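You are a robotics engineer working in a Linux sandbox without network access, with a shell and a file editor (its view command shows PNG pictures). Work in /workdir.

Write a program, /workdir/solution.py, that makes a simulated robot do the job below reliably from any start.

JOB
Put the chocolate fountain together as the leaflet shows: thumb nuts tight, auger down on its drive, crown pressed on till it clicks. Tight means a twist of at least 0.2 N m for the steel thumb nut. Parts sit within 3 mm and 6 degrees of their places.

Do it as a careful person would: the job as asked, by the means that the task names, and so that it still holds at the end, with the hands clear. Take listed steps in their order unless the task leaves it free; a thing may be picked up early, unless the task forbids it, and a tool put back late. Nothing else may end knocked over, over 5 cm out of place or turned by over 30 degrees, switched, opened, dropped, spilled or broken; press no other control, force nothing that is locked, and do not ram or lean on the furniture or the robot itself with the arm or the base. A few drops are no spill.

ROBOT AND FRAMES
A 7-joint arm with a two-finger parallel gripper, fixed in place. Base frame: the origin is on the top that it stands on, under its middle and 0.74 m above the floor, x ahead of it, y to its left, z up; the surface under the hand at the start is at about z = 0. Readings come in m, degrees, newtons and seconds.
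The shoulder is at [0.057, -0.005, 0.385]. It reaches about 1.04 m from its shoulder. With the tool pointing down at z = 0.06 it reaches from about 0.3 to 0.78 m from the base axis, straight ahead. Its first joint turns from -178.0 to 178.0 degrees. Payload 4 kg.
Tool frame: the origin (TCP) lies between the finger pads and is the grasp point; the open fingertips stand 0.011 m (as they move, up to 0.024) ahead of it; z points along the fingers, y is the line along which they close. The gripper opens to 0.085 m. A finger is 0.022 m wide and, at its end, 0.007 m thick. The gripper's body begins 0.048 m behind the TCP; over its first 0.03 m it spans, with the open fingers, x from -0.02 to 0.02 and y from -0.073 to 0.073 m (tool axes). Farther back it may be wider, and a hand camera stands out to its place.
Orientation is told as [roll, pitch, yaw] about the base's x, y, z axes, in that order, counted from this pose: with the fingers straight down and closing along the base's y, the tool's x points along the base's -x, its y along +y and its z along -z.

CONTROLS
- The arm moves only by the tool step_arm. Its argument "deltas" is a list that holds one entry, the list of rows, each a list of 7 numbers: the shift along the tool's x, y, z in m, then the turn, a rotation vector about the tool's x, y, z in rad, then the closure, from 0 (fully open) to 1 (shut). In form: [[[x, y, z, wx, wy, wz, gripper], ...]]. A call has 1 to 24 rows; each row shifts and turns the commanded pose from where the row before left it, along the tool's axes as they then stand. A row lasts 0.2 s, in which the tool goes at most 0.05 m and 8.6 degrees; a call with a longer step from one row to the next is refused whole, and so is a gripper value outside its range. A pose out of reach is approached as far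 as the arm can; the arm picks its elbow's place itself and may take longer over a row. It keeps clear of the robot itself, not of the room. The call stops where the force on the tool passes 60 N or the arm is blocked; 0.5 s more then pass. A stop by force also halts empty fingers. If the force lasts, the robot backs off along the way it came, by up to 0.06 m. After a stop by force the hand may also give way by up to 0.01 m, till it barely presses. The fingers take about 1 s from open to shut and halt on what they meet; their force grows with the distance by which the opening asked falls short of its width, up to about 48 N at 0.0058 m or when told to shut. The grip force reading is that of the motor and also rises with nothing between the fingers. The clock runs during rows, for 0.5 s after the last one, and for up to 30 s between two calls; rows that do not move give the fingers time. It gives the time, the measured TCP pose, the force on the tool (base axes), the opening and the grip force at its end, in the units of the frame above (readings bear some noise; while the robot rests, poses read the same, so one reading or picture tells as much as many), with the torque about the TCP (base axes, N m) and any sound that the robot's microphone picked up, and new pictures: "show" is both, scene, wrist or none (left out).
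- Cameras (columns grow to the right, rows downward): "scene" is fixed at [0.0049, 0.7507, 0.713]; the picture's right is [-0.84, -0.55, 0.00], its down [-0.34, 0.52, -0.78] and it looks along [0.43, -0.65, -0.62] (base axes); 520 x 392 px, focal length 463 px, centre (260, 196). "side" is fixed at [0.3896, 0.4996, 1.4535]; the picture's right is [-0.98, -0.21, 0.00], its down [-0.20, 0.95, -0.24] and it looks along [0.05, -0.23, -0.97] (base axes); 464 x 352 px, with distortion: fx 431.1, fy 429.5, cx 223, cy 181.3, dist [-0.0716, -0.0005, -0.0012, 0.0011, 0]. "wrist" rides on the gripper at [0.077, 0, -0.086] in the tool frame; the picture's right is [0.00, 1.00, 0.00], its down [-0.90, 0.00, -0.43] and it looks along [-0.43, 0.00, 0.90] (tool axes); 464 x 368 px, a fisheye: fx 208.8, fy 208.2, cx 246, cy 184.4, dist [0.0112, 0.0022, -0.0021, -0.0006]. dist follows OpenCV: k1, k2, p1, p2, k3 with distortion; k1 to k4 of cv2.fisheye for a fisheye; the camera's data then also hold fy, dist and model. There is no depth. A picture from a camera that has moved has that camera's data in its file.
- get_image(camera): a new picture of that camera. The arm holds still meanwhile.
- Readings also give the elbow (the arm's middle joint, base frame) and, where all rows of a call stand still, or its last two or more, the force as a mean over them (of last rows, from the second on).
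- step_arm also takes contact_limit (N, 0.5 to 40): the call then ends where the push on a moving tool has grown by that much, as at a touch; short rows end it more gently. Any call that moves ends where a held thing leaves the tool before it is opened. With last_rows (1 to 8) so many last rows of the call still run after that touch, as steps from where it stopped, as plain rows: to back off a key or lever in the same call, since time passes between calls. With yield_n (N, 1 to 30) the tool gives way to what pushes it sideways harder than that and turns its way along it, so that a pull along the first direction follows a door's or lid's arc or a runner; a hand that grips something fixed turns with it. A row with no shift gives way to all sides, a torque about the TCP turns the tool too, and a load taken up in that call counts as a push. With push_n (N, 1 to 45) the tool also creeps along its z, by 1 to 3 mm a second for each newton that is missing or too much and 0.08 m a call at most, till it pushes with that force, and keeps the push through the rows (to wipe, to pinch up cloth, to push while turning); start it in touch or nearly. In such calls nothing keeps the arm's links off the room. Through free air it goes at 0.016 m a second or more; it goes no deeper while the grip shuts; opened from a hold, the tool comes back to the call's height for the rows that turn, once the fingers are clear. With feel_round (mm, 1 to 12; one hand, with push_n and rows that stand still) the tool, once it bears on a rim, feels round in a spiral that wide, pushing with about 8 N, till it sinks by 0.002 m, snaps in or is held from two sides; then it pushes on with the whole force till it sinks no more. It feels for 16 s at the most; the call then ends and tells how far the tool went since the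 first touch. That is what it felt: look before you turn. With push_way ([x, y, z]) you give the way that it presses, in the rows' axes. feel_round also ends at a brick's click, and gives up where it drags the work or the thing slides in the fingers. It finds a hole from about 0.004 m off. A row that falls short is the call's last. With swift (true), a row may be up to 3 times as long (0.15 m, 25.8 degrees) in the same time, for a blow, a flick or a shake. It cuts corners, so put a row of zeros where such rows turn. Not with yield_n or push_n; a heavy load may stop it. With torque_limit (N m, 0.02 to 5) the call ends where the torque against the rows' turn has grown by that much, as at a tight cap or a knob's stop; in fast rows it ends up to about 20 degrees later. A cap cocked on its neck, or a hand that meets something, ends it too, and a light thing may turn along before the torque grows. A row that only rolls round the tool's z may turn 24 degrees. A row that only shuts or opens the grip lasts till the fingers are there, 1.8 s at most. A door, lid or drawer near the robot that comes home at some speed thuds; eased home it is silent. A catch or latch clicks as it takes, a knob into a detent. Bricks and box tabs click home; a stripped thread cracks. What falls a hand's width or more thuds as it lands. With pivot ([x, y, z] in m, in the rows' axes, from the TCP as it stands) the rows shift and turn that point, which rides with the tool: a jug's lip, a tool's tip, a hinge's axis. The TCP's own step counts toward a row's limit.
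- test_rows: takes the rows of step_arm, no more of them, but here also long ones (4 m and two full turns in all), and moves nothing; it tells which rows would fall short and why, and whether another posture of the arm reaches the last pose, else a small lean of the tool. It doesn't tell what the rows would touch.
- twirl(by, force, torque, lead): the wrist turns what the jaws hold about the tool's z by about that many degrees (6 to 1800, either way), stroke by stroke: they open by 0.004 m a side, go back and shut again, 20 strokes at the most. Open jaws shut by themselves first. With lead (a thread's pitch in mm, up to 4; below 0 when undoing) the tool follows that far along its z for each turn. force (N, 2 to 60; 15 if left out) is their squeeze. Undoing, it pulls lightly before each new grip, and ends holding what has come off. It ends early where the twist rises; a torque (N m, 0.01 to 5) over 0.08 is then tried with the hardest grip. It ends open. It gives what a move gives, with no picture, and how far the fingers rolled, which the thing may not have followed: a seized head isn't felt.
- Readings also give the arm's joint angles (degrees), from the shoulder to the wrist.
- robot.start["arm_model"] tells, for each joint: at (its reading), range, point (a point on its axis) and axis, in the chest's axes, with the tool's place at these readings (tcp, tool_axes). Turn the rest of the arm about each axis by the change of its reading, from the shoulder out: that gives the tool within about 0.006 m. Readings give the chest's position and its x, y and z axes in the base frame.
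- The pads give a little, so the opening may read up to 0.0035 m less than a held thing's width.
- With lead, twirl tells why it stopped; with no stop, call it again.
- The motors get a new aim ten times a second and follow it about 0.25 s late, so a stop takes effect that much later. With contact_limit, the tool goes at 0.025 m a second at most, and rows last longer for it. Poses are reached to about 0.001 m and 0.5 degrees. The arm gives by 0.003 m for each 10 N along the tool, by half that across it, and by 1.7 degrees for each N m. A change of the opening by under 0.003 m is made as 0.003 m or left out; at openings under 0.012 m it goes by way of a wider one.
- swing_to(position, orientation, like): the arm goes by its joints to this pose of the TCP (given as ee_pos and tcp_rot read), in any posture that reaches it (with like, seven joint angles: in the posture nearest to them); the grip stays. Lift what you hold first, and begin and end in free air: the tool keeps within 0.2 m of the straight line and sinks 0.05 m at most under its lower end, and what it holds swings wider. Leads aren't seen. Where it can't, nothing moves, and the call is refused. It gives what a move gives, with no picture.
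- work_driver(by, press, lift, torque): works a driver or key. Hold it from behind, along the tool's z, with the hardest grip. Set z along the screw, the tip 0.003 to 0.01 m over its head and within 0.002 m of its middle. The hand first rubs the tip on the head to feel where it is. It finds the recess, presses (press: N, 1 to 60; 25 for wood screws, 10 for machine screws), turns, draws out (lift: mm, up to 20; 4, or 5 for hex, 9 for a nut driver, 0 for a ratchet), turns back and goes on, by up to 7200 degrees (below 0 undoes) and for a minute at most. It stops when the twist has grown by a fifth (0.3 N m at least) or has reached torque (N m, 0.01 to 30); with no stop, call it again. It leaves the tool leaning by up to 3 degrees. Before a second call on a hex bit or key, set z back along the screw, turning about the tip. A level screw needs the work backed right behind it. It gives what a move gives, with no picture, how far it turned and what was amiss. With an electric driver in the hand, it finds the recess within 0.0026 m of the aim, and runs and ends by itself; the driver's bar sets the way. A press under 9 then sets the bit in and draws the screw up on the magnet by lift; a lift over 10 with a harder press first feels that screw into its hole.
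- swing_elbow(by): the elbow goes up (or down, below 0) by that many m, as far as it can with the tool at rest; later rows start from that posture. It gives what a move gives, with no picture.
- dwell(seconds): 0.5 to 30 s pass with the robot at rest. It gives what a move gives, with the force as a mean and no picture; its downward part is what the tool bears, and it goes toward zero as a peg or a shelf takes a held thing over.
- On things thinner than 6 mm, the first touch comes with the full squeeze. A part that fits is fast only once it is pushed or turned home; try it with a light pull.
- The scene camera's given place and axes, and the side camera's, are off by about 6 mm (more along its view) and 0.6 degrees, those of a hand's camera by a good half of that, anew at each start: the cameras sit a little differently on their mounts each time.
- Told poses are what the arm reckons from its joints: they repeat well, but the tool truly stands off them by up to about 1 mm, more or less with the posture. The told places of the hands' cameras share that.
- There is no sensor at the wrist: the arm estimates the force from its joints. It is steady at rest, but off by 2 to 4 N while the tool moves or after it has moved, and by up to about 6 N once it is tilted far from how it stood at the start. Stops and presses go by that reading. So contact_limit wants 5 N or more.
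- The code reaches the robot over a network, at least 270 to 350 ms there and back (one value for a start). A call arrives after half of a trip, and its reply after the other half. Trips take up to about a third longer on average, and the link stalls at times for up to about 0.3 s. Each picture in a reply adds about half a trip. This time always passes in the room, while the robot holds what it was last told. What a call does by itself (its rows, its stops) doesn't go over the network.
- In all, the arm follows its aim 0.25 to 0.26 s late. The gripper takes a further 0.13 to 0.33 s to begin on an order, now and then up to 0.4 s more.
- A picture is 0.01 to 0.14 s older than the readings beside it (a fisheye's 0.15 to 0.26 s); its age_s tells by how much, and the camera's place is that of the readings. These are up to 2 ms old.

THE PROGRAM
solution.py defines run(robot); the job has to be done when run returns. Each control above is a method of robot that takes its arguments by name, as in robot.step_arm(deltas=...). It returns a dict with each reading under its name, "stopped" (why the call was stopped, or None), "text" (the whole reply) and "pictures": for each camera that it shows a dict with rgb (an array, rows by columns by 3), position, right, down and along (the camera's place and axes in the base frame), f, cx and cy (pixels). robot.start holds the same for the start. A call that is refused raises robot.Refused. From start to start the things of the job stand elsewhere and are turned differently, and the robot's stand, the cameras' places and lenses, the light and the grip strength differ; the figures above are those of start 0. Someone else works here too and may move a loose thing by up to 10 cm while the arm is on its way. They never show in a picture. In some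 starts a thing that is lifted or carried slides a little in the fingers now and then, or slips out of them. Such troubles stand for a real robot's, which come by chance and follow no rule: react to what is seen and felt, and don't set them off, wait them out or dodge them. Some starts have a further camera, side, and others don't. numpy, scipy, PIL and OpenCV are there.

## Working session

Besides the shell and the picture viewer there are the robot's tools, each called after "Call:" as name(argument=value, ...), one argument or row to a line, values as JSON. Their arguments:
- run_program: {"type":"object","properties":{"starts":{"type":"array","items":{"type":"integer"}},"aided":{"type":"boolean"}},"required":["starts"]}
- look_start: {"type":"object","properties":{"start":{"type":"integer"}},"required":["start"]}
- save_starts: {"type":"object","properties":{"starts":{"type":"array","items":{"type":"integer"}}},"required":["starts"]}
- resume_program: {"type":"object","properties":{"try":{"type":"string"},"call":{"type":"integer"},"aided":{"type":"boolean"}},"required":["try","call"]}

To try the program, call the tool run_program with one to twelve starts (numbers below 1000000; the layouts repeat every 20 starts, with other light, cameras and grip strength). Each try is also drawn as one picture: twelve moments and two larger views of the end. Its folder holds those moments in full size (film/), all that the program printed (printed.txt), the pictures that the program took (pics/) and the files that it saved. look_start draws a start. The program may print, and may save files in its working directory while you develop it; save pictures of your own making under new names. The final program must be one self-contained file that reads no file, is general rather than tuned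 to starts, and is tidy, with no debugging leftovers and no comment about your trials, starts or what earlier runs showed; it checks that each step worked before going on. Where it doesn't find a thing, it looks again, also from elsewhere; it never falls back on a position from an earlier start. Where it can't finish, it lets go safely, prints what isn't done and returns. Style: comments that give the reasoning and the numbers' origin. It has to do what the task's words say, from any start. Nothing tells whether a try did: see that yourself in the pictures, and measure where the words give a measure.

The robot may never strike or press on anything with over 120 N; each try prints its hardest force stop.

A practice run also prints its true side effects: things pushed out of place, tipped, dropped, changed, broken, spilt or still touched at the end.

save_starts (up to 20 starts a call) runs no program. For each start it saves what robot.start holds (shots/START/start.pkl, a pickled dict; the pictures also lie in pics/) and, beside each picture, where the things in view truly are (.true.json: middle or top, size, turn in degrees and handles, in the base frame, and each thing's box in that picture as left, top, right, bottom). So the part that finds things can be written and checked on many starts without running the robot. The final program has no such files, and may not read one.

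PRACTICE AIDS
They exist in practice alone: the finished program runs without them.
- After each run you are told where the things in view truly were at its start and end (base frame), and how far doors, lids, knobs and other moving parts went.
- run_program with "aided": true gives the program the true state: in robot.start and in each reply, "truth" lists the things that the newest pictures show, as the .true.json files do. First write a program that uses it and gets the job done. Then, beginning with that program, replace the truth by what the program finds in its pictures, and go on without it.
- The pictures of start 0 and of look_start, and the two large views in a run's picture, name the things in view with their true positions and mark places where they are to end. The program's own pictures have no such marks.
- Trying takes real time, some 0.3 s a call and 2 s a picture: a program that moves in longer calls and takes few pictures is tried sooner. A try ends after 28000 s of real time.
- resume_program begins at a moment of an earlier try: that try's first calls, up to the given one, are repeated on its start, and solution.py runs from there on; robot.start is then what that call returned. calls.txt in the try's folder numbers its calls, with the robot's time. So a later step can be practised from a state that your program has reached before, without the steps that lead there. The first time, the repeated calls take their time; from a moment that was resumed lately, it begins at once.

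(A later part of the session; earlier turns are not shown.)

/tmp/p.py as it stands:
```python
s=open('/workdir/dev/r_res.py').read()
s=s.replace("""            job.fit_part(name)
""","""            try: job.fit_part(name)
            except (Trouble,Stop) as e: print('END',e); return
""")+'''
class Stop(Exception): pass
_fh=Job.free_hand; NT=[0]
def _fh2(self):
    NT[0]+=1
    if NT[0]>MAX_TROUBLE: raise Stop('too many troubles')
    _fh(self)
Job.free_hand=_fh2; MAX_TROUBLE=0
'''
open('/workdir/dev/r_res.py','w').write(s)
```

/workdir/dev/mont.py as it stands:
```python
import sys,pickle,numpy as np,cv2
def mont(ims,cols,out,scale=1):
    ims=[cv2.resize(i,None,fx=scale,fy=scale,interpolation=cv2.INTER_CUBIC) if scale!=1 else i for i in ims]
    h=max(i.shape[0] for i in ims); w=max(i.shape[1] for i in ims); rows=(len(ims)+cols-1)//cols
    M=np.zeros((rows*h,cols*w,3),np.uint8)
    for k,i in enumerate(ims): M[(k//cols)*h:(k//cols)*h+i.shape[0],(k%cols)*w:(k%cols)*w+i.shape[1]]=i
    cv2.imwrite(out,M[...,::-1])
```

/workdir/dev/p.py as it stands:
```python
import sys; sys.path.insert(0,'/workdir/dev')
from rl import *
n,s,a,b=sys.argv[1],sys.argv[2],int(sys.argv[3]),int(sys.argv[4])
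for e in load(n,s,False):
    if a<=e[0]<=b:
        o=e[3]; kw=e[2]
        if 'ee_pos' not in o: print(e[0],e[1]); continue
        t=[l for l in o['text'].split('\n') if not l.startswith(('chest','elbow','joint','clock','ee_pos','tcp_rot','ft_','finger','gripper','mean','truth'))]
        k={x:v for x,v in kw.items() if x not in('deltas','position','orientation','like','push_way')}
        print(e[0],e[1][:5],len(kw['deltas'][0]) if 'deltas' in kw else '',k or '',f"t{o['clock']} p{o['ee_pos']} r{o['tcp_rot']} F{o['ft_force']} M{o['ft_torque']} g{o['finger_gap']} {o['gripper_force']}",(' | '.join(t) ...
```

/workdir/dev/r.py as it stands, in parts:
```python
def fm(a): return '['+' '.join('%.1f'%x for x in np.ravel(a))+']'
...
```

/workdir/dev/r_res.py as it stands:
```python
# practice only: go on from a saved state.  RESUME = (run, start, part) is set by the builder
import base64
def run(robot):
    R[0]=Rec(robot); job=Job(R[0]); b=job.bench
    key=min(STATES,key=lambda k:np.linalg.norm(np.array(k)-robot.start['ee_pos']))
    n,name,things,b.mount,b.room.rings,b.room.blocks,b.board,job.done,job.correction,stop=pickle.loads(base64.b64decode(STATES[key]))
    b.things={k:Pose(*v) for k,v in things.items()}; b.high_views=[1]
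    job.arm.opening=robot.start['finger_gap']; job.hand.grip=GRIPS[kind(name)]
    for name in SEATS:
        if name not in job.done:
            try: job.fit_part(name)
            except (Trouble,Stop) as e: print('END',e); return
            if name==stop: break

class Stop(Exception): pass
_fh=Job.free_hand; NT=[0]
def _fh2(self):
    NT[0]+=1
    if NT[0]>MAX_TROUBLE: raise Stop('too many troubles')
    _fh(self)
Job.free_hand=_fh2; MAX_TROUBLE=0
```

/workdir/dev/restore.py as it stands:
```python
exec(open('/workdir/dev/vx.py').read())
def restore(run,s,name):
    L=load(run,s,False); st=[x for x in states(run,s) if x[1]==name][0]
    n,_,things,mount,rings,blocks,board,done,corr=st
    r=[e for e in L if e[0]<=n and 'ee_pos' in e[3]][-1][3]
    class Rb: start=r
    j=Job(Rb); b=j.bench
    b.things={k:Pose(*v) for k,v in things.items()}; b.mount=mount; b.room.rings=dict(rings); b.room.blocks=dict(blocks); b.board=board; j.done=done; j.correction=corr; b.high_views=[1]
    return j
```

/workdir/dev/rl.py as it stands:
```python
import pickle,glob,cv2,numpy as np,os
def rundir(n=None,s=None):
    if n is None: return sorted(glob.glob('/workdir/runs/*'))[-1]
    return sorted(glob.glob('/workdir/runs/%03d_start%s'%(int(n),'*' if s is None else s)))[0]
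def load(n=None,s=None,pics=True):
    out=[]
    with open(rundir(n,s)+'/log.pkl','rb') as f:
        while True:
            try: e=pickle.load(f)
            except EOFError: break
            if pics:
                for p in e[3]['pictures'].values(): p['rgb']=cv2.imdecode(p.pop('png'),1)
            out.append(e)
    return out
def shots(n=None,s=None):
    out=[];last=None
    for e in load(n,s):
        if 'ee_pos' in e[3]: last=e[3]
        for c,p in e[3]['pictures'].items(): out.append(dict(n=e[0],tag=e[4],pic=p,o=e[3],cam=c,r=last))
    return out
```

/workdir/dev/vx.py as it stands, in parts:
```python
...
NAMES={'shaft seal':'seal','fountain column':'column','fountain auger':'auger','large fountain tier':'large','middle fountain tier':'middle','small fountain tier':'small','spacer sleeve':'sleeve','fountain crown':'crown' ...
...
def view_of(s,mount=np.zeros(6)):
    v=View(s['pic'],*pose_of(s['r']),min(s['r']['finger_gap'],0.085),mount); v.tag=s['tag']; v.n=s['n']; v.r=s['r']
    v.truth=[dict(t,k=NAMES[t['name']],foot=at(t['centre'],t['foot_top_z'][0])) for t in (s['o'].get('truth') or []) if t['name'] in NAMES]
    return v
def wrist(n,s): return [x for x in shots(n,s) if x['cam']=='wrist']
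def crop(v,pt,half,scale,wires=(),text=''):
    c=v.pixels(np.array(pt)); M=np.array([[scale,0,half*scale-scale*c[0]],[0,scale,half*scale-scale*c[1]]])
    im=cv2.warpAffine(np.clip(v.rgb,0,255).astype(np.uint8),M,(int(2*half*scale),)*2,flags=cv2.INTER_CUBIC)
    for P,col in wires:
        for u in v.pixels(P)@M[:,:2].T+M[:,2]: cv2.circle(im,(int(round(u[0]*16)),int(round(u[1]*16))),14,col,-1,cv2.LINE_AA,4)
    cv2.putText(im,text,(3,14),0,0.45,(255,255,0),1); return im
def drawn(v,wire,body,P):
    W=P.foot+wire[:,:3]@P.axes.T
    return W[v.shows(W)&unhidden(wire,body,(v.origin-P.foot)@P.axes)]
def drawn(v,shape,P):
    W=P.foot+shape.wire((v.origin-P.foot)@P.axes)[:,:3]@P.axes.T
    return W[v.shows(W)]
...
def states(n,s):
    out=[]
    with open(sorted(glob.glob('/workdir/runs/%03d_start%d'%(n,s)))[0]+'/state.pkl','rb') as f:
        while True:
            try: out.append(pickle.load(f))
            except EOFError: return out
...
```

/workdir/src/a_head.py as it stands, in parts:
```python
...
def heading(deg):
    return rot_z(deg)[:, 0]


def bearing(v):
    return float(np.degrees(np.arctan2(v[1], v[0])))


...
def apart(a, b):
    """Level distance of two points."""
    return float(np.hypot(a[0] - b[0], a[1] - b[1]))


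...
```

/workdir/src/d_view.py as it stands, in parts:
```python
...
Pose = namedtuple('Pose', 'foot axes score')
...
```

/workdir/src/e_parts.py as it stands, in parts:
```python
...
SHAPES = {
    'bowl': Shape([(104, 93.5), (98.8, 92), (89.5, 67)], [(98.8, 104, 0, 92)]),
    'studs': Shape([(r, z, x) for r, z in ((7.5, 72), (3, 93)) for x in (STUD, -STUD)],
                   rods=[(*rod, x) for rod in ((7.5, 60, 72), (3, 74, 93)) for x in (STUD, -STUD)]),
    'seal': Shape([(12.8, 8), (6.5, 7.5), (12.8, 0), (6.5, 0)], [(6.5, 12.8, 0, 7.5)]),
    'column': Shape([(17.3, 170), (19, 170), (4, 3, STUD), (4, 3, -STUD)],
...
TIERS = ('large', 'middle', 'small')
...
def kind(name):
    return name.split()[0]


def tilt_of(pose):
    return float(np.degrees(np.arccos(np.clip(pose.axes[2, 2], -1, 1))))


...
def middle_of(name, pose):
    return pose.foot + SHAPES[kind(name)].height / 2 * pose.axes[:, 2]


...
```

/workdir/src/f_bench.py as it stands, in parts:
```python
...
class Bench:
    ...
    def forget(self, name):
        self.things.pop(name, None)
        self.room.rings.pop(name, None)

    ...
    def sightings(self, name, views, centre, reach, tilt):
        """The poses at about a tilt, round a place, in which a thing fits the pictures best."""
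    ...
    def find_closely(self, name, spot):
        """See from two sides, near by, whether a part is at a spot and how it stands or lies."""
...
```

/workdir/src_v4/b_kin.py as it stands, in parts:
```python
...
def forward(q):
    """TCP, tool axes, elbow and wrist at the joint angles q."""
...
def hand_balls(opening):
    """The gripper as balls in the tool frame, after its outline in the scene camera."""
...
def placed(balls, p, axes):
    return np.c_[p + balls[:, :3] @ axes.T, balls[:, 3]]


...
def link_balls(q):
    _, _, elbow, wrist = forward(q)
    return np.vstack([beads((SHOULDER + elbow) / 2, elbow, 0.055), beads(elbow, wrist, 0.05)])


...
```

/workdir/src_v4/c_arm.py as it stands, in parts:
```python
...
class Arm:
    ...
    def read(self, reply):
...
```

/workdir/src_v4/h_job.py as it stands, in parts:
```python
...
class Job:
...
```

View /workdir/runs/033_start212/film.png

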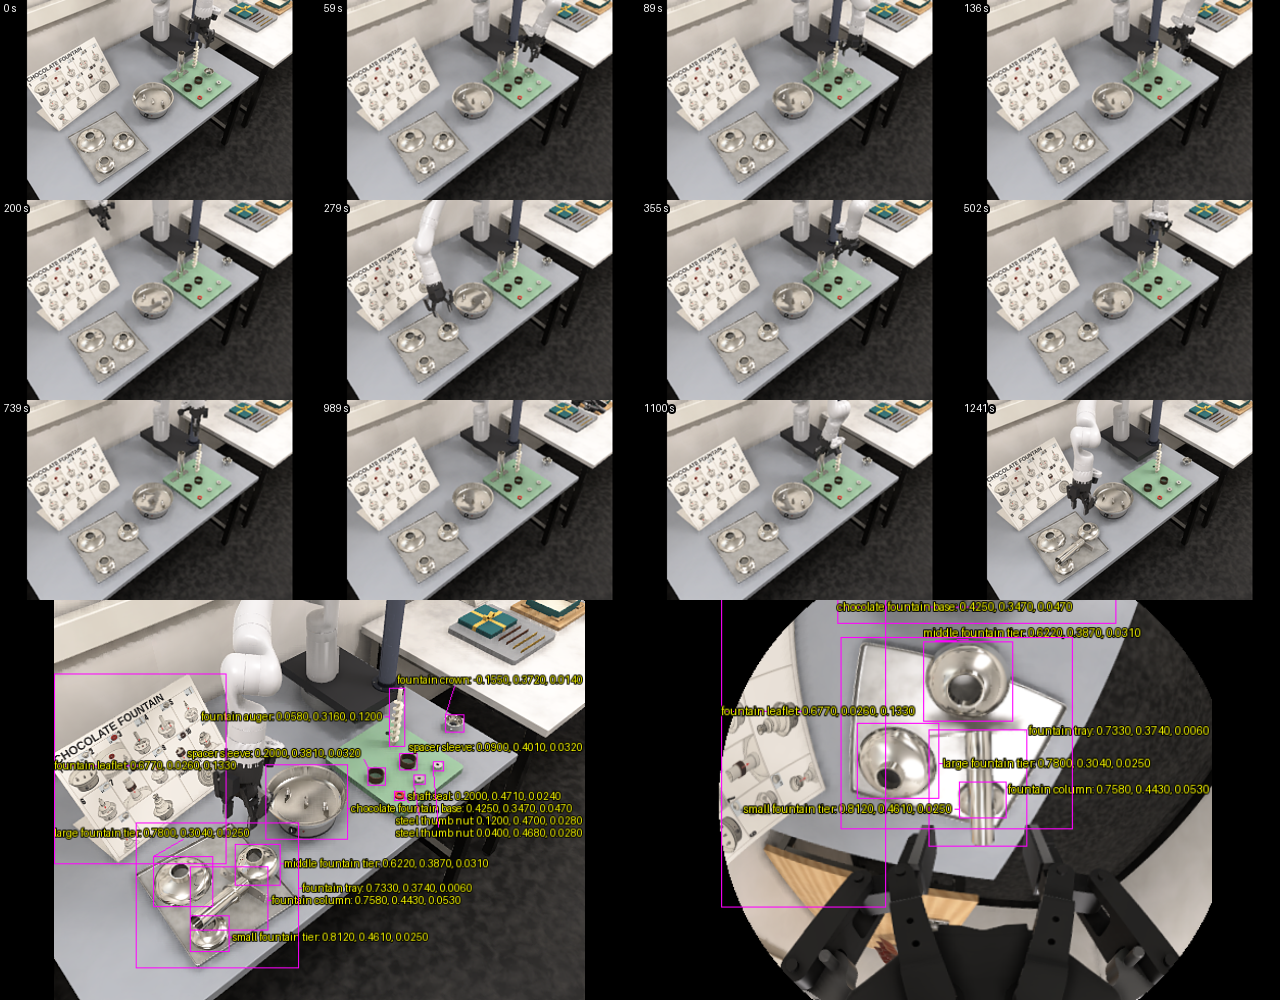

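```bash
cd /workdir && cat > dev/wall.py <<'E'
exec(open('/workdir/dev/vx.py').read())
import re
def reach(o,n):
    q=np.array(o['joint angles']); p,ax,el,wr=forward(q)
    B=np.vstack([link_balls(q),placed(hand_balls(.085),p,ax)])
    return (B[:,:3]@n+B[:,3]).max()
for s,c,d in ((200,459,-45),(203,436,-45),(209,427,-90),(212,62,0)):
    o=[e for e in load(33,s,False) if e[0]==c][0][3]
    print(s,[(dd,round(reach(o,heading(d+dd-90)),3)) for dd in (-8,-4,0,4,8)])
for d in sorted(glob.glob('/workdir/runs/029_*')+glob.glob('/workdir/runs/03[12]_*'),key=lambda d:int(d.split('start')[1])%20):
    run,s=int(d.split('/')[-1][:3]),int(d.split('start')[1])
    st=states(run,s)[0]; things,rings,board=st[2],st[4],st[6]
    L=np.array(rings['leaflet']); tiers=np.mean([things[k][0] for k in TIERS],0)
    a=bearing(tiers-board[0]); b=bearing(np.median(L[:,:2],0)); c=bearing(things['bowl'][0]-board[0]); t=45*round(b/45)
    n=heading(t-90); R=[(reach(e[3],n),e[4]) for e in load(run,s,False) if 'ee_pos' in e[3] and e[1]!='get_image']
    print(s%20,s,'board->tiers %.0f leaflet %.0f board->bowl %.0f  n=%d  max reach %.3f %s'%(a,b,c,len(L),*max(R)),'leaflet n.p %.2f..%.2f'%((L[:,:2]@n[:2]).min(),(L[:,:2]@n[:2]).max()))
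E
python3 dev/wall.py
```

```text
200 [(-8, np.float64(0.232)), (-4, np.float64(0.244)), (0, np.float64(0.255)), (4, np.float64(0.265)), (8, np.float64(0.274))]
203 [(-8, np.float64(0.153)), (-4, np.float64(0.184)), (0, np.float64(0.214)), (4, np.float64(0.244)), (8, np.float64(0.272))]
209 [(-8, np.float64(0.163)), (-4, np.float64(0.186)), (0, np.float64(0.208)), (4, np.float64(0.23)), (8, np.float64(0.251))]
212 [(-8, np.float64(0.199)), (-4, np.float64(0.221)), (0, np.float64(0.243)), (4, np.float64(0.263)), (8, np.float64(0.283))]
0 120 board->tiers -40 leaflet -44 board->bowl -49  n=69  max reach 0.037 large leaflet n.p -0.14..0.08
1 101 board->tiers -38 leaflet -39 board->bowl -26  n=53  max reach 0.002 auger leaflet n.p -0.14..0.01
1 121 board->tiers -38 leaflet -40 board->bowl -25  n=59  max reach 0.003  leaflet n.p -0.15..0.01
2 122 board->tiers -40 leaflet -33 board->bowl -46  n=69  max reach 0.099 nut 2 leaflet n.p -0.20..-0.02
3 103 board->tiers -38 leaflet -30 board->bowl -34  n=69  max reach -0.008 middle leaflet n.p -0.23..-0.06
4 124 board->tiers -40 leaflet -29 board->bowl -33  n=61  max reach -0.007 auger leaflet n.p -0.21..-0.03
5 105 board->tiers -37 leaflet -43 board->bowl -41  n=74  max reach 0.053 auger leaflet n.p -0.10..0.03
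6 126 board->tiers -36 leaflet -33 board->bowl -32  n=66  max reach 0.002 auger leaflet n.p -0.19..-0.03
7 127 board->tiers -44 leaflet -35 board->bowl -31  n=53  max reach -0.014 sleeve 2 leaflet n.p -0.17..-0.00
8 128 board->tiers -45 leaflet -41 board->bowl -39  n=72  max reach 0.001  leaflet n.p -0.17..0.05
9 109 board->tiers -78 leaflet -74 board->bowl -70  n=69  max reach -0.021  leaflet n.p -0.22..-0.06
10 130 board->tiers -81 leaflet -75 board->bowl -75  n=64  max reach 0.121 nut 2 leaflet n.p -0.19..-0.07
11 131 board->tiers 4 leaflet -2 board->bowl 1  n=66  max reach 0.048 nut 2 leaflet n.p -0.10..0.11
12 132 board->tiers 2 leaflet 3 board->bowl -4  n=69  max reach 0.047 sleeve 2 leaflet n.p -0.13..0.04
13 133 board->tiers -40 leaflet -34 board->bowl -42  n=62  max reach 0.011  leaflet n.p -0.21..-0.04
14 114 board->tiers -40 leaflet -36 board->bowl -44  n=67  max reach 0.002 nut 2 leaflet n.p -0.58..0.03
15 115 board->tiers -37 leaflet -37 board->bowl -37  n=37  max reach 0.013 column leaflet n.p -0.14..-0.02
15 135 board->tiers -37 leaflet -34 board->bowl -37  n=71  max reach 0.006  leaflet n.p -0.17..-0.01
16 116 board->tiers -41 leaflet -39 board->bowl -31  n=62  max reach -0.001 auger leaflet n.p -0.18..0.03
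17 137 board->tiers -45 leaflet -43 board->bowl -44  n=68  max reach 0.016 nut 2 leaflet n.p -0.11..0.06
17 117 board->tiers -45 leaflet -43 board->bowl -44  n=72  max reach 0.019 nut 2 leaflet n.p -0.10..0.06
18 118 board->tiers -38 leaflet -35 board->bowl -37  n=72  max reach 0.006 auger leaflet n.p -0.54..-0.01
18 138 board->tiers -39 leaflet -36 board->bowl -37  n=67  max reach 0.005 auger leaflet n.p -0.19..-0.01
19 119 board->tiers -83 leaflet -91 board->bowl -74  n=38  max reach 0.007  leaflet n.p -0.10..0.07
```

```bash
cd /workdir && sed -n '/^321 SAB/,/^336/p' runs/033_start200/dbg.txt | cut -c1-220; echo; sed -n '/^115 SAB/,/^160/p' runs/033_start203/dbg.txt | cut -c1-220; echo; sed -n '/== sleeve 1/,/^99 /p' runs/033_start219/dbg.txt | cut -c1-220; python3 dev/p.py 33 219 84 99 0 | cut -c1-110
```

```text
321 SABOTAGE small tilt 9 [886.7 -164.9 87.8]
329 far small [('[888.1 -165.4 25.0]', 0, 0.31)]
329 spots [('[893.8 -177.2 27.0]', '0.04')]
335 find small [(19, 44, 0.33), (19, 43, 0.29), (29, 84, 0.16), (0, 0, 0.13), (30, -45, 0.12), (43, 31, 0.09)]
335 close small True spot [888.1 -165.4 25.0] tilt 20 s 0.33 truth [884.0 -167.0 30.0] tilt 6 z [0.003, 0.057] err [-7.5 28.2 6.4] cpu 8
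335 found small [876.5 -138.8 36.4] tilt 20 0.33
336 TROUBLE the arm finds no way there

115 SABOTAGE sleeve 1 tilt 19 [300.0 305.0 93.8]
124 far sleeve 1 [('[363.2 181.4 11.5]', 0, 0.12)]
124 spots []
130 far sleeve 1 [('[94.0 292.9 31.5]', 0, 0.17), ('[117.5 246.2 31.5]', 0, 0.14)]
130 spots [('[80.1 301.2 38.2]', '0.03')]
135 find sleeve 1 [(90, -138, 0.58), (90, -136, 0.56), (89, 43, 0.47), (90, -138, 0.4), (76, 42, 0.31)]
135 close sleeve 1 True spot [80.1 301.2 38.2] tilt 90 s 0.58 truth [209.0 379.0 32.0] tilt 0 z [0.02, 0.043] err [-112.0 -110.1 10.8] cpu 11
135 found sleeve 1 [97.0 268.9 42.8] tilt 90 0.58
136 TROUBLE the arm finds no way there
142 far sleeve 1 [('[193.0 296.5 31.5]', 0, 0.17)]
142 spots [('[189.4 241.3 38.2]', '0.06'), ('[131.4 307.3 38.2]', '0.06'), ('[217.4 317.3 38.2]', '0.06'), ('[35.4 349.3 38.2]', '0.02')]
152 find sleeve 1 []
152 close sleeve 1 False spot [189.4 241.3 38.2]  truth [209.0 379.0 32.0] tilt 0 z [0.02, 0.043] err [-19.6 -137.7 6.2] cpu 15
159 find sleeve 1 [(89, -136, 0.3), (90, -133, 0.28), (89, -117, 0.24), (32, -179, 0.11), (0, 0, 0.05)]
159 close sleeve 1 True spot [131.4 307.3 38.2] tilt 89 s 0.30 truth [209.0 379.0 32.0] tilt 0 z [0.02, 0.043] err [-98.8 -49.2 10.9] cpu 11
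159 found sleeve 1 [110.2 329.8 42.9] tilt 89 0.30
160 TROUBLE the arm finds no way there

70 == sleeve 1 217.2
74 there sleeve 1 [0.2 -0.5 0.0] 0.49
77 there sleeve 1 [0.3 0.3 0.0] 0.44
81 SABOTAGE sleeve 1 tilt 9 [312.2 7.1 111.5]
90 far sleeve 1 [('[276.3 15.3 31.5]', 0, 0.2)]
90 spots [('[280.7 15.8 38.2]', '0.26')]
98 find sleeve 1 [(89, -172, 0.46), (89, -172, 0.44), (90, 22, 0.25), (47, 126, 0.21), (90, -160, 0.2), (44, 134, 0.19)]
98 close sleeve 1 True spot [280.7 15.8 38.2] tilt 90 s 0.46 truth [281.0 15.0 42.0] tilt 90 z [0.02, 0.064] err [-0.5 1.0 0.2] cpu 22
98 found sleeve 1 [280.5 16.0 42.2] tilt 90 0.46
99 TROUBLE the arm finds no way there
84 step_ 1  t241.7 p[0.3179, -0.0024, 0.1232] r[0.4, 65.3, -56.8] F[2.7, 1.7, 1.4] M[-0.26, -0.27, 0.31] g0.06
85 step_ 5  t243.5 p[0.3321, -0.0254, 0.1664] r[0.3, 65.0, -56.9] F[4.0, 2.3, 1.5] M[-0.23, -0.24, 0.55] g0.06
86 swing   t246.6 p[0.334, 0.0086, 0.2197] r[-0.2, 9.9, 1.6] F[0.7, 0.7, -0.4] M[0.18, -0.08, -0.08] g0.0624 0
87 get_image
88 swing   t252.4 p[0.4941, 0.2245, 0.3068] r[-17.5, 42.6, -151.4] F[0.2, 1.3, 0.7] M[-0.14, -0.26, -0.13] g0.
89 swing   t257.9 p[0.3191, 0.0285, 0.2194] r[0.0, 9.9, 71.2] F[0.6, 0.1, 0.2] M[0.16, 0.0, 0.2] g0.0624 0.0 
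90 get_image
91 swing   t265.2 p[0.4134, -0.0633, 0.1245] r[-11.0, -17.1, 71.5] F[-0.2, 0.2, -0.4] M[0.08, -0.26, 0.14] g0.
92 swing   t268.9 p[0.2666, -0.0192, 0.16] r[-0.3, -55.0, 68.2] F[0.5, 1.9, -0.1] M[-0.07, -0.36, -0.15] g0.06
93 step_ 2  t270.2 p[0.2667, -0.0183, 0.0996] r[0.1, -55.0, 68.0] F[1.7, 1.4, 0.0] M[-0.2, -0.36, -0.1] g0.062
94 get_image
95 step_ 5  t273.1 p[0.2662, -0.0191, 0.2501] r[0.1, -54.8, 68.0] F[0.9, 0.8, -1.8] M[0.14, -0.35, 0.04] g0.06
96 swing   t280.1 p[0.2141, 0.1411, 0.3321] r[0.0, -29.8, -61.6] F[-1.5, -2.0, -2.6] M[0.38, -0.45, 0.17] g0.0
97 step_ 3  t281.7 p[0.2134, 0.14, 0.232] r[-0.1, -30.0, -61.6] F[-0.8, -0.5, -1.9] M[0.11, -0.26, 0.21] g0.06
98 get_image
99 step_ 1  t305.0 p[0.2138, 0.1402, 0.2322] r[0.0, -29.8, -61.7] F[-1.0, -0.3, -1.8] M[0.13, -0.28, 0.25] g0.
```

```bash
cd /workdir && cat > dev/slips.py <<'E'
import sys; sys.path.insert(0,'/workdir/dev')
from rl import *
for d in sorted(glob.glob('/workdir/runs/0[123][0-9]_*')):
    run,s=int(d.split('/')[-1][:3]),int(d.split('start')[1])
    if run<int(sys.argv[1]) or not os.path.exists(d+'/log.pkl'): continue
    L=[e for e in load(run,s,False) if 'ee_pos' in e[3]]; src=None
    for i,e in enumerate(L):
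        o=e[3]
        if i and o['gripper_force']>15 and L[i-1][3]['gripper_force']<10: src=(np.array(o['ee_pos']),o['clock'])
        if o['stopped'] and 'left the tool' in o['stopped'] and src is not None:
            p=np.array(o['ee_pos']); print(run,s,e[0],e[4],e[1][:5],'up %.0f aside %.0f dt %.1f'%(1000*(p[2]-src[0][2]),1000*np.hypot(*(p-src[0])[:2]),o['clock']-src[1]))
E
python3 dev/slips.py 19
```

```text
19 40 126 nut 1 step_ up 50 aside 0 dt 2.1
20 40 323 large step_ up 60 aside 1 dt 2.4
20 44 110 nut 1 step_ up 52 aside 1 dt 2.2
20 50 217 nut 2 step_ up 60 aside 1 dt 2.3
28 47 115 nut 1 step_ up 60 aside 1 dt 2.3
29 103 76 column step_ up 90 aside 0 dt 4.1
29 103 459 small step_ up 47 aside 0 dt 2.2
29 109 40 seal swing up 119 aside 236 dt 6.0
29 109 344 large step_ up 60 aside 1 dt 2.4
29 115 70 column step_ up 121 aside 1 dt 3.9
29 115 241 nut 2 step_ up 60 aside 0 dt 2.7
29 115 578 crown step_ up 225 aside 395 dt 45.5
31 117 73 column swing up 121 aside 30 dt 10.1
31 117 207 nut 2 step_ up 31 aside 1 dt 2.6
31 119 400 small swing up 127 aside 109 dt 6.0
32 120 350 middle step_ up 49 aside 1 dt 3.4
32 124 470 crown step_ up 217 aside 445 dt 41.3
32 127 437 crown swing up 170 aside 259 dt 6.8
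33 200 156 sleeve 1 swing up 207 aside 229 dt 10.1
33 200 549 large step_ up 24 aside 1 dt 2.4
33 203 497 nut 2 swing up 42 aside 21 dt 7.6
```

```bash
cd /workdir
grep -h " close " runs/033_*/dbg.txt | awk '{print $3,($3=="nut"||$3=="sleeve")?$5:$4}' | sort | uniq -c
for s in 200 203 206 209 212 214 216 219; do grep -E " close (small|middle|large)" runs/033_start$s/dbg.txt | head -7 | sed "s/^/$s /" | sed 's/spot \[[^]]*\]//; s/z \[[^]]*\]//; s/truth \[[^]]*\]/T/' | cut -c1-110; done
```

```text
     26 auger False
     51 auger True
      4 column False
     10 column True
     14 crown False
     23 crown True
      6 large False
     28 large True
     13 middle False
      3 middle True
      6 nut False
     28 nut True
      9 seal False
      6 seal True
      4 sleeve False
     23 sleeve True
     10 small False
     43 small True
200 335 close small True  tilt 20 s 0.33 T tilt 6  err [-7.5 28.2 6.4] cpu 8
200 348 close small True  tilt 20 s 0.32 T tilt 6  err [-7.4 28.6 6.5] cpu 8
200 361 close small True  tilt 20 s 0.33 T tilt 6  err [-8.0 28.2 6.6] cpu 8
200 505 close large True  tilt 30 s 0.30 T tilt 0  err [4.6 5.9 30.3] cpu 5
200 521 close large True  tilt 30 s 0.28 T tilt 0  err [6.2 8.4 30.9] cpu 5
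200 537 close large True  tilt 0 s 0.29 T tilt 0  err [-1.4 -0.9 -0.0] cpu 5
200 560 close large True  tilt 29 s 0.28 T tilt 0  err [11.3 14.4 34.9] cpu 6
203 362 close small False   T tilt 6  err [0.3 -0.1 -4.0] cpu 7
203 370 close small True  tilt 30 s 0.32 T tilt 6  err [6.7 -20.4 14.1] cpu 8
203 382 close small True  tilt 30 s 0.33 T tilt 6  err [7.9 -19.1 13.0] cpu 8
203 394 close small False   T tilt 6  err [1.0 0.3 -4.0] cpu 8
203 403 close small False   T tilt 6  err [1.4 -0.3 -4.0] cpu 8
203 410 close small True  tilt 59 s 0.28 T tilt 6  err [-177.1 -271.5 23.3] cpu 8
203 420 close small False   T tilt 6  err [-196.1 -358.5 -2.0] cpu 1
206 249 close small True  tilt 31 s 0.34 T tilt 8  err [-7.4 -11.9 13.9] cpu 9
206 262 close small True  tilt 31 s 0.32 T tilt 8  err [-14.2 -16.2 15.7] cpu 9
206 274 close small True  tilt 31 s 0.32 T tilt 8  err [-7.3 -12.3 13.8] cpu 9
206 287 close small True  tilt 31 s 0.32 T tilt 8  err [-15.9 -23.0 13.8] cpu 9
206 300 close small True  tilt 31 s 0.33 T tilt 8  err [-17.0 -23.0 14.0] cpu 9
206 313 close small True  tilt 31 s 0.32 T tilt 8  err [-13.4 -16.7 14.7] cpu 9
206 325 close small True  tilt 31 s 0.34 T tilt 8  err [-7.7 -10.9 14.7] cpu 9
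209 264 close small True  tilt 0 s 0.27 T tilt 6  err [1.6 -2.2 -4.0] cpu 8
209 415 close middle False   T tilt 5  err [0.8 0.5 -5.0] cpu 6
209 424 close middle False   T tilt 5  err [0.1 0.1 -5.0] cpu 6
209 427 close middle False   T tilt 5  err [-219.0 56.3 -3.0] cpu 1
209 428 close middle False   T tilt 5  err [-233.0 -233.7 -3.0] cpu 0
212 112 close middle False   T tilt 6  err [1.2 3.5 -6.0] cpu 7
212 120 close middle False   T tilt 6  err [-0.6 1.2 -6.0] cpu 6
212 126 close middle False   T tilt 6  err [207.9 -260.6 -4.0] cpu 6
212 142 close middle False   T tilt 6  err [-671.7 -250.4 -4.0] cpu 1
212 147 close middle False   T tilt 6  err [-767.2 -11.9 -6.0] cpu 7
212 163 close middle False   T tilt 6  err [-669.7 -250.4 -4.0] cpu 0
212 164 close middle False   T tilt 6  err [-767.5 -10.0 -6.0] cpu 1
214 371 close small True  tilt 0 s 0.29 T tilt 0  err [-1.4 -1.0 -0.0] cpu 9
214 491 close middle True  tilt 0 s 0.34 T tilt 0  err [-1.3 -2.1 0.0] cpu 5
214 666 close large True  tilt 32 s 0.30 T tilt 4  err [-6.6 16.9 27.8] cpu 7
214 684 close large True  tilt 32 s 0.29 T tilt 4  err [-3.6 14.0 25.8] cpu 7
214 696 close large True  tilt 32 s 0.30 T tilt 4  err [-5.1 16.5 27.2] cpu 7
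214 708 close large True  tilt 32 s 0.30 T tilt 4  err [-4.2 16.0 26.6] cpu 6
214 724 close large True  tilt 32 s 0.30 T tilt 4  err [-5.1 16.2 27.1] cpu 7
216 281 close small True  tilt 31 s 0.29 T tilt 9  err [-17.5 -21.5 14.4] cpu 9
216 294 close small True  tilt 31 s 0.29 T tilt 9  err [-9.2 -15.2 13.3] cpu 9
216 307 close small True  tilt 31 s 0.29 T tilt 9  err [-8.5 -14.8 13.0] cpu 10
216 320 close small True  tilt 31 s 0.28 T tilt 9  err [-9.1 -14.9 13.2] cpu 10
216 396 close middle False   T tilt 5  err [0.0 1.2 -5.0] cpu 7
216 405 close middle False   T tilt 5  err [-0.1 0.6 -5.0] cpu 8
216 587 close large True  tilt 0 s 0.35 T tilt 0  err [0.5 1.1 0.0] cpu 6
219 304 close small True  tilt 0 s 0.29 truth none cpu 9
219 393 close middle True  tilt 0 s 0.33 truth none cpu 5
219 569 close large False   truth none cpu 7
219 577 close large False   truth none cpu 7
219 581 close large False   truth none cpu 6
219 585 close large False   truth none cpu 1
```

```bash
cd /workdir && for s in 200 203 206 209 212 214 216 219; do grep -E " close (auger|column)" runs/033_start$s/dbg.txt | head -5 | sed "s/^/$s /" | sed 's/spot \[[^]]*\]//; s/z \[[^]]*\]//' | cut -c1-130; done; sed -n '/== auger/,+16p' runs/033_start214/dbg.txt | cut -c1-160
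```

```text
200 627 close auger False   truth [114.0 406.0 25.0] tilt 101  err [-63.9 -207.2 -11.2] cpu 1
200 628 close auger False   truth [114.0 406.0 25.0] tilt 101  err [-16.4 -188.1 8.7] cpu 0
200 629 close auger False   truth [114.0 406.0 25.0] tilt 101  err [-99.2 -182.0 -11.2] cpu 0
200 633 close auger False   truth [114.0 406.0 25.0] tilt 101  err [-60.3 -101.8 -11.2] cpu 1
203 573 close auger True  tilt 90 s 0.40 truth [214.0 415.0 35.0] tilt 90  err [-8.1 -14.2 -1.3] cpu 16
206 920 close auger False   truth [-198.0 547.0 -725.0] tilt 90  err [304.4 -119.6 738.7] cpu 13
206 926 close auger False   truth [-198.0 547.0 -725.0] tilt 90  err [274.3 -144.8 738.8] cpu 13
206 931 close auger False   truth [-198.0 547.0 -725.0] tilt 90  err [320.4 -127.9 758.7] cpu 16
206 938 close auger False   truth [-198.0 547.0 -725.0] tilt 90  err [253.1 -178.2 738.8] cpu 2
206 950 close auger False   truth [-198.0 547.0 -725.0] tilt 90  err [276.6 -143.9 738.9] cpu 10
209 567 close auger True  tilt 90 s 0.41 truth [249.0 220.0 120.0] tilt 0  err [-88.5 -47.6 -106.3] cpu 13
209 577 close auger True  tilt 90 s 0.35 truth [249.0 220.0 120.0] tilt 0  err [-89.0 -54.4 -106.4] cpu 14
209 589 close auger True  tilt 90 s 0.28 truth [249.0 220.0 120.0] tilt 0  err [-90.4 -60.7 -106.1] cpu 15
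209 614 close column True  tilt 30 s 0.53 truth [117.0 246.0 22.0] tilt 93  err [1.3 12.9 60.6] cpu 33
209 629 close column True  tilt 23 s 0.44 truth [117.0 246.0 22.0] tilt 93  err [-27.4 -5.2 65.6] cpu 32
212 204 close auger True  tilt 37 s 0.33 truth [58.0 316.0 120.0] tilt 0  err [-34.8 34.5 -20.8] cpu 22
212 219 close auger True  tilt 11 s 0.33 truth [59.0 316.0 120.0] tilt 0  err [2.3 -2.8 -18.3] cpu 20
212 234 close auger True  tilt 11 s 0.33 truth [59.0 316.0 120.0] tilt 0  err [0.9 -1.3 -20.6] cpu 21
212 244 close auger True  tilt 22 s 0.32 truth [59.0 316.0 120.0] tilt 0  err [-13.4 30.9 -23.9] cpu 21
212 259 close auger True  tilt 9 s 0.32 truth [58.0 316.0 120.0] tilt 0  err [8.4 -11.1 -1.1] cpu 21
214 956 close auger True  tilt 90 s 0.36 truth [275.0 222.0 35.0] tilt 90  err [0.8 -1.1 -1.1] cpu 15
214 974 close auger True  tilt 90 s 0.32 truth [275.0 222.0 35.0] tilt 90  err [0.4 -1.7 -1.3] cpu 12
214 992 close auger True  tilt 90 s 0.34 truth [275.0 222.0 35.0] tilt 90  err [0.4 -1.7 -1.1] cpu 15
214 1010 close auger True  tilt 90 s 0.34 truth [275.0 222.0 35.0] tilt 90  err [-0.1 -1.4 -1.2] cpu 16
214 1028 close auger True  tilt 90 s 0.32 truth [275.0 222.0 35.0] tilt 90  err [-1.1 -2.4 -1.1] cpu 15
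216 636 close auger True  tilt 90 s 0.35 truth [277.0 182.0 34.0] tilt 90  err [-0.2 1.0 -0.5] cpu 19
216 647 close auger True  tilt 90 s 0.31 truth [277.0 182.0 34.0] tilt 90  err [5.6 7.2 -0.3] cpu 14
216 657 close auger True  tilt 90 s 0.30 truth [277.0 182.0 34.0] tilt 90  err [5.8 7.4 -0.3] cpu 15
216 683 close column True  tilt 91 s 0.37 truth [287.0 303.0 46.0] tilt 85  err [1.2 -2.5 -4.8] cpu 33
219 632 close auger False   truth none cpu 14
219 638 close auger False   truth none cpu 1
219 639 close auger False   truth none cpu 0
219 644 close auger False   truth none cpu 14
219 653 close auger False   truth none cpu 1
933 == auger 2776.3
937 there auger [-1.7 -0.9 0.0] 0.43
940 there auger [-1.5 -0.4 0.0] 0.49
944 SABOTAGE auger tilt 8 [179.0 277.5 206.9]
952 far auger [('[274.7 220.0 33.8]', 89, 0.39), ('[275.4 220.6 33.9]', 89, 0.39), ('[271.1 216.6 33.8]', 89, 0.35)]
956 find auger [(89, -51, 0.36), (111, -44, 0.32), (89, -43, 0.31), (89, -58, 0.29), (100, 125, 0.28), (109, -41, 0.28)]
956 close auger True spot [274.7 220.0 33.8] tilt 90 s 0.36 truth [275.0 222.0 35.0] tilt 90 z [0.017, 0.052] err [0.8 -1.1 -1.1] cpu 15
956 found auger [275.8 220.9 33.9] tilt 90 0.36
960 there auger [-0.5 1.1 0.2] 0.50
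963 there auger [2.2 4.9 -0.1] 0.08
970 neighbour gone sleeve 1
970 far auger [('[271.4 217.2 33.7]', 89, 0.37), ('[280.8 225.9 33.9]', 90, 0.33), ('[268.3 214.1 33.7]', 89, 0.33)]
974 find auger [(89, -51, 0.32), (89, -44, 0.31), (90, -56, 0.3), (81, -50, 0.29), (89, -52, 0.28), (89, 128, 0.28)]
974 close auger True spot [271.4 217.2 33.7] tilt 90 s 0.32 truth [275.0 222.0 35.0] tilt 90 z [0.017, 0.052] err [0.4 -1.7 -1.3] cpu 12
974 found auger [275.4 220.3 33.7] tilt 90 0.32
978 there auger [0.2 2.2 0.4] 0.52
981 there auger [6.9 8.6 -0.7] 0.08
```

```bash
cd /workdir && cat > dev/ev.py <<'E'
exec(open('/workdir/dev/restore.py').read())
import re,time
def events(run,s,kinds):
    """close looks of a drop run: (name, n, spot, far views, close views, truth, bench)"""
    d=sorted(glob.glob('/workdir/runs/%03d_start%d'%(run,s)))[0]; W=wrist(run,s); S=states(run,s); far=None
    for l in open(d+'/dbg.txt'):
        m=re.match(r'(\d+) far ',l)
        if m: far=int(m[1])
        m=re.match(r'(\d+) close (\w+(?: \d)?) (True|False) spot \[([^]]*)\]',l)
        if not m or kind(m[2]) not in kinds: continue
        n,name,spot=int(m[1]),m[2],np.array(m[4].split(),float)/1000
        w=[x for x in W if x['n']<=n][-2:]
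        if w[-1]['n']!=n or w[0]['n']<=far: continue
        st=[x for x in S if x[0]<=n][-1]
        class Rb: start=w[-1]['r']
        j=Job(Rb); b=j.bench; b.things={k:Pose(*v) for k,v in st[2].items()}; b.mount=st[3]; b.room.rings=dict(st[4]); b.room.blocks=dict(st[5]); b.board=st[6]; b.high_views=[1]; b.forget(name)
        T=[t for x in w for t in x['o'].get('truth') or [] if NAMES.get(t['name'])==kind(name)]
        t=min(T,key=lambda t:np.linalg.norm(t['centre']-spot)) if T else None
        yield name,n,spot,[view_of(x,b.mount) for x in W if x['n']<=far][-2:],[view_of(x,b.mount) for x in w],t,j
E
cat > dev/t12.py <<'E'
exec(open('/workdir/dev/ev.py').read())
ims=[]
for name,n,spot,far,close,t,j in events(33,209,['column']):
    if n==614:
        it=iter(close); j.bench.look_at=lambda *a,**k: next(it); j.bench.find_closely(name,spot); P=j.bench.things[name]
        ims+=[crop(v,spot,110,1.8,[(drawn(v,SHAPES['lying column'],P),(255,0,0))],'209 %d'%v.n) for v in close]
W={x['n']:x for x in wrist(33,214)}
for n in (960,963): ims.append(cv2.resize(W[n]['pic']['rgb'][:,48:416],(396,396)))
for name,n,spot,far,close,t,j in events(33,206,['small']):
    if n==249: ims+=[crop(v,spot,66,3,[],'206 %d'%v.n) for v in far+close]; break
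mont(ims,4,'/workdir/v/a.png')
E
python3 dev/t12.py
```

```text
(no output)
```

View /workdir/v/a.png

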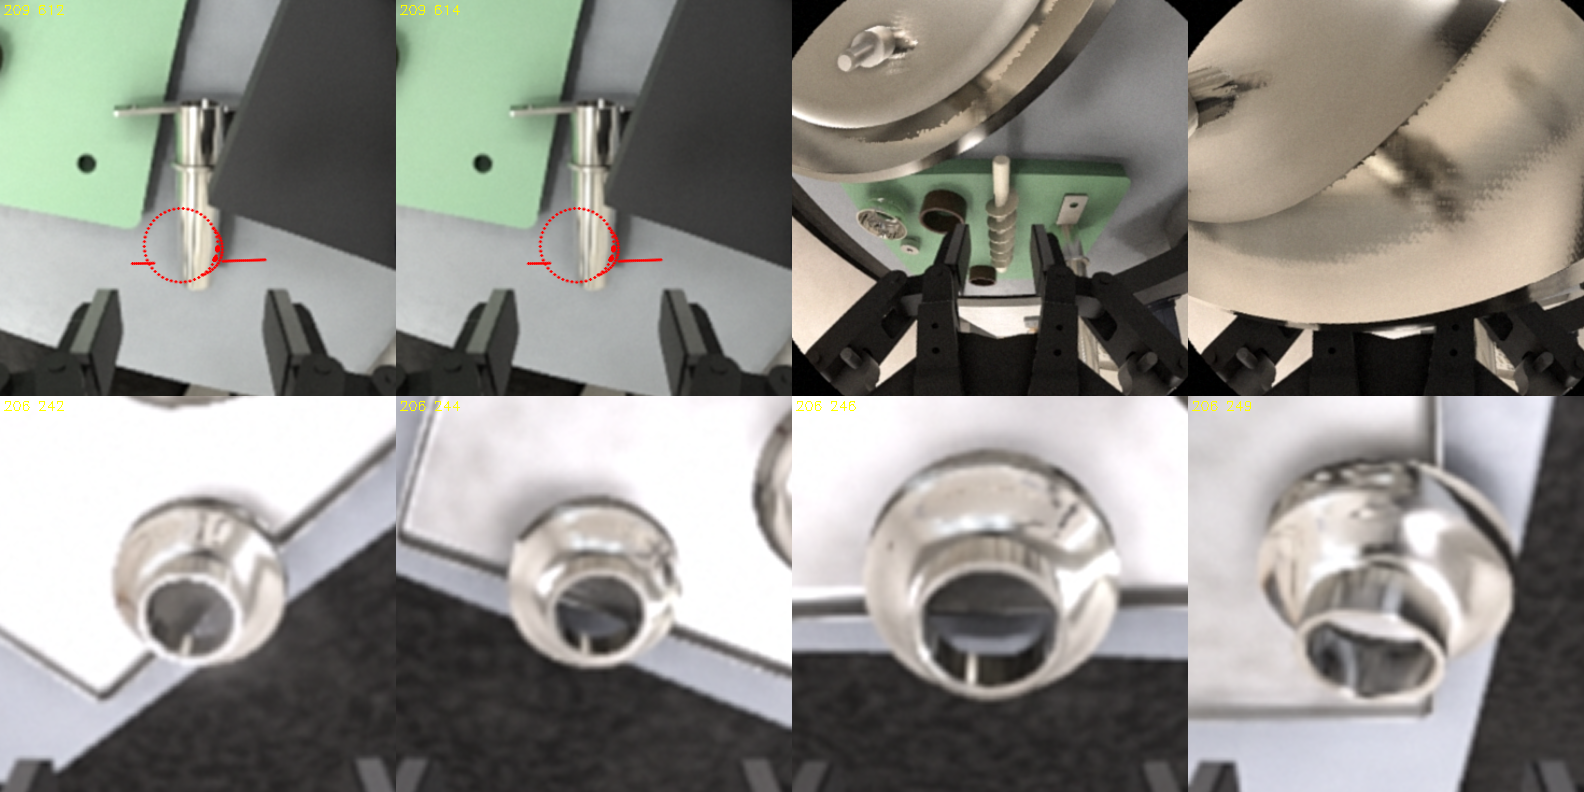

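```bash
cd /workdir && cat > dev/t13.py <<'E'
exec(open('/workdir/dev/ev.py').read())
for s in (200,203,206,209,212,214,216):
  seen={}
  for name,n,spot,far,close,t,j in events(33,s,TIERS):
    if t is None or apart(t['centre'],spot)>.03: continue
    key=(name,t['tilt']); seen[key]=seen.get(key,0)+1
    if seen[key]>2: continue
    b=j.bench; out=[]; t0=time.time()
    for tilt in (0,5,10):
        P=max(b.sightings(name,far,spot,.03,tilt),key=lambda p:p.score,default=None)
        out.append('%2.0f/%.2f %s'%(tilt_of(P),P.score,fm(1000*(middle_of(name,P)-t['centre']))) if P else '-')
    print(s,n,name[:3],'T%d'%t['tilt'],*out,'%.0fs'%(time.time()-t0),flush=True)
E
python3 dev/t13.py
```

```text
200 335 sma T6  0/0.31 [  4.1   1.6  -5.0]  6/0.31 [  2.4   1.7  -2.0]  6/0.29 [  0.9   1.5   0.5] 3s
200 348 sma T6  0/0.31 [  3.8   2.2  -5.0]  7/0.34 [  2.6   1.7  -2.4]  7/0.33 [  1.7   1.9  -1.1] 3s
200 505 lar T0  0/0.41 [  1.3   1.2   0.0]  1/0.38 [  1.6   1.1  -1.2]  3/0.23 [ -1.1   0.4  10.3] 3s
200 521 lar T0  0/0.35 [  0.6   0.3   0.0]  4/0.27 [ -3.0   3.3   1.9] 13/0.23 [  1.4   1.3  12.5] 3s
203 362 sma T6  0/0.27 [  0.3  -0.1  -4.0]  6/0.29 [ -0.6  -0.9  -2.1]  6/0.28 [ -0.8  -1.0  -1.2] 3s
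203 370 sma T6  0/0.24 [ -1.1   0.4  -4.0]  5/0.27 [ -2.6  -0.1   1.0]  5/0.28 [ -2.7   0.1   1.9] 2s
206 249 sma T8  0/0.30 [  1.0   1.5  -6.0]  8/0.34 [ -0.3   0.4  -2.2]  9/0.32 [ -0.6   0.3  -1.3] 3s
206 262 sma T8  0/0.31 [  1.3   1.5  -6.0]  8/0.33 [  0.2   0.8  -2.6]  9/0.32 [ -0.2   0.5  -1.3] 3s
206 721 mid T0  0/0.48 [ -0.0  -0.2   0.0]  4/0.41 [  1.3   0.4  -0.1]  4/0.36 [  1.6   0.2   3.0] 3s
206 865 lar T4  0/0.41 [ -0.9  -0.9  -5.0]  5/0.42 [  0.1   0.2  -2.7]  5/0.39 [ -0.3   0.1  -0.3] 3s
206 874 lar T4  0/0.43 [ -0.8  -0.1  -5.0]  6/0.38 [ -0.4   0.8  -1.4]  7/0.35 [ -0.6   1.1   2.8] 2s
209 264 sma T6  0/0.33 [  2.2  -0.4  -4.0]  5/0.33 [  1.1  -1.5  -1.9]  5/0.33 [  0.6  -1.3  -0.8] 3s
209 415 mid T5  0/0.37 [  0.8   0.5  -5.0]  6/0.40 [  0.9  -1.1  -0.9]  6/0.40 [  1.0  -1.0   0.3] 3s
209 424 mid T5  0/0.37 [  0.2   0.1  -5.0]  5/0.36 [ -0.3  -0.8  -0.8]  6/0.35 [  0.1  -0.8   2.0] 2s
212 112 mid T6  0/0.30 [  1.3   3.6  -6.0]  7/0.38 [ -0.7   0.3  -0.6]  7/0.38 [ -0.8   0.1   0.0] 2s
212 120 mid T6  0/0.29 [  0.7   0.7  -6.0]  5/0.31 [ -1.2   0.8  -3.1]  4/0.29 [ -2.4   1.3   0.3] 2s
214 371 sma T0  0/0.35 [ -2.0  -1.1   0.0]  2/0.32 [ -1.8  -1.0  -0.9]  8/0.25 [  0.5  -0.4   9.2] 3s
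214 491 mid T0  0/0.43 [ -0.9  -0.9   0.0]  0/0.39 [ -0.8  -1.0  -0.3]  7/0.28 [ -3.3  -2.1   6.3] 3s
214 666 lar T4  0/0.39 [ -1.8  -2.5  -4.0]  4/0.39 [ -0.5  -1.4  -1.4]  5/0.36 [ -1.0  -1.2   1.0] 3s
214 684 lar T4  0/0.36 [ -1.6  -2.5  -4.0]  5/0.37 [ -0.6  -1.1  -1.2]  7/0.28 [ -2.4  -0.5   6.4] 3s
216 281 sma T9  0/0.28 [  2.3   0.9  -6.0]  9/0.32 [  1.2   0.3  -2.4]  9/0.31 [  0.5   0.2  -0.8] 3s
216 294 sma T9  0/0.29 [  2.2   1.4  -6.0]  8/0.31 [  1.4  -0.1  -1.7]  8/0.31 [  0.6  -0.3  -0.4] 3s
216 396 mid T5  0/0.33 [  0.1   1.1  -5.0]  6/0.38 [  0.4  -0.1  -1.0]  6/0.37 [  0.1  -0.2   0.2] 3s
216 405 mid T5  0/0.34 [ -0.1   0.6  -5.0]  4/0.33 [  0.1   0.1  -1.6]  5/0.32 [ -0.3   0.4   0.4] 2s
216 587 lar T0  0/0.47 [  0.3   0.3   0.0]  0/0.42 [  0.5   0.4  -0.7]  9/0.22 [  0.6   0.7  14.6] 3s
```

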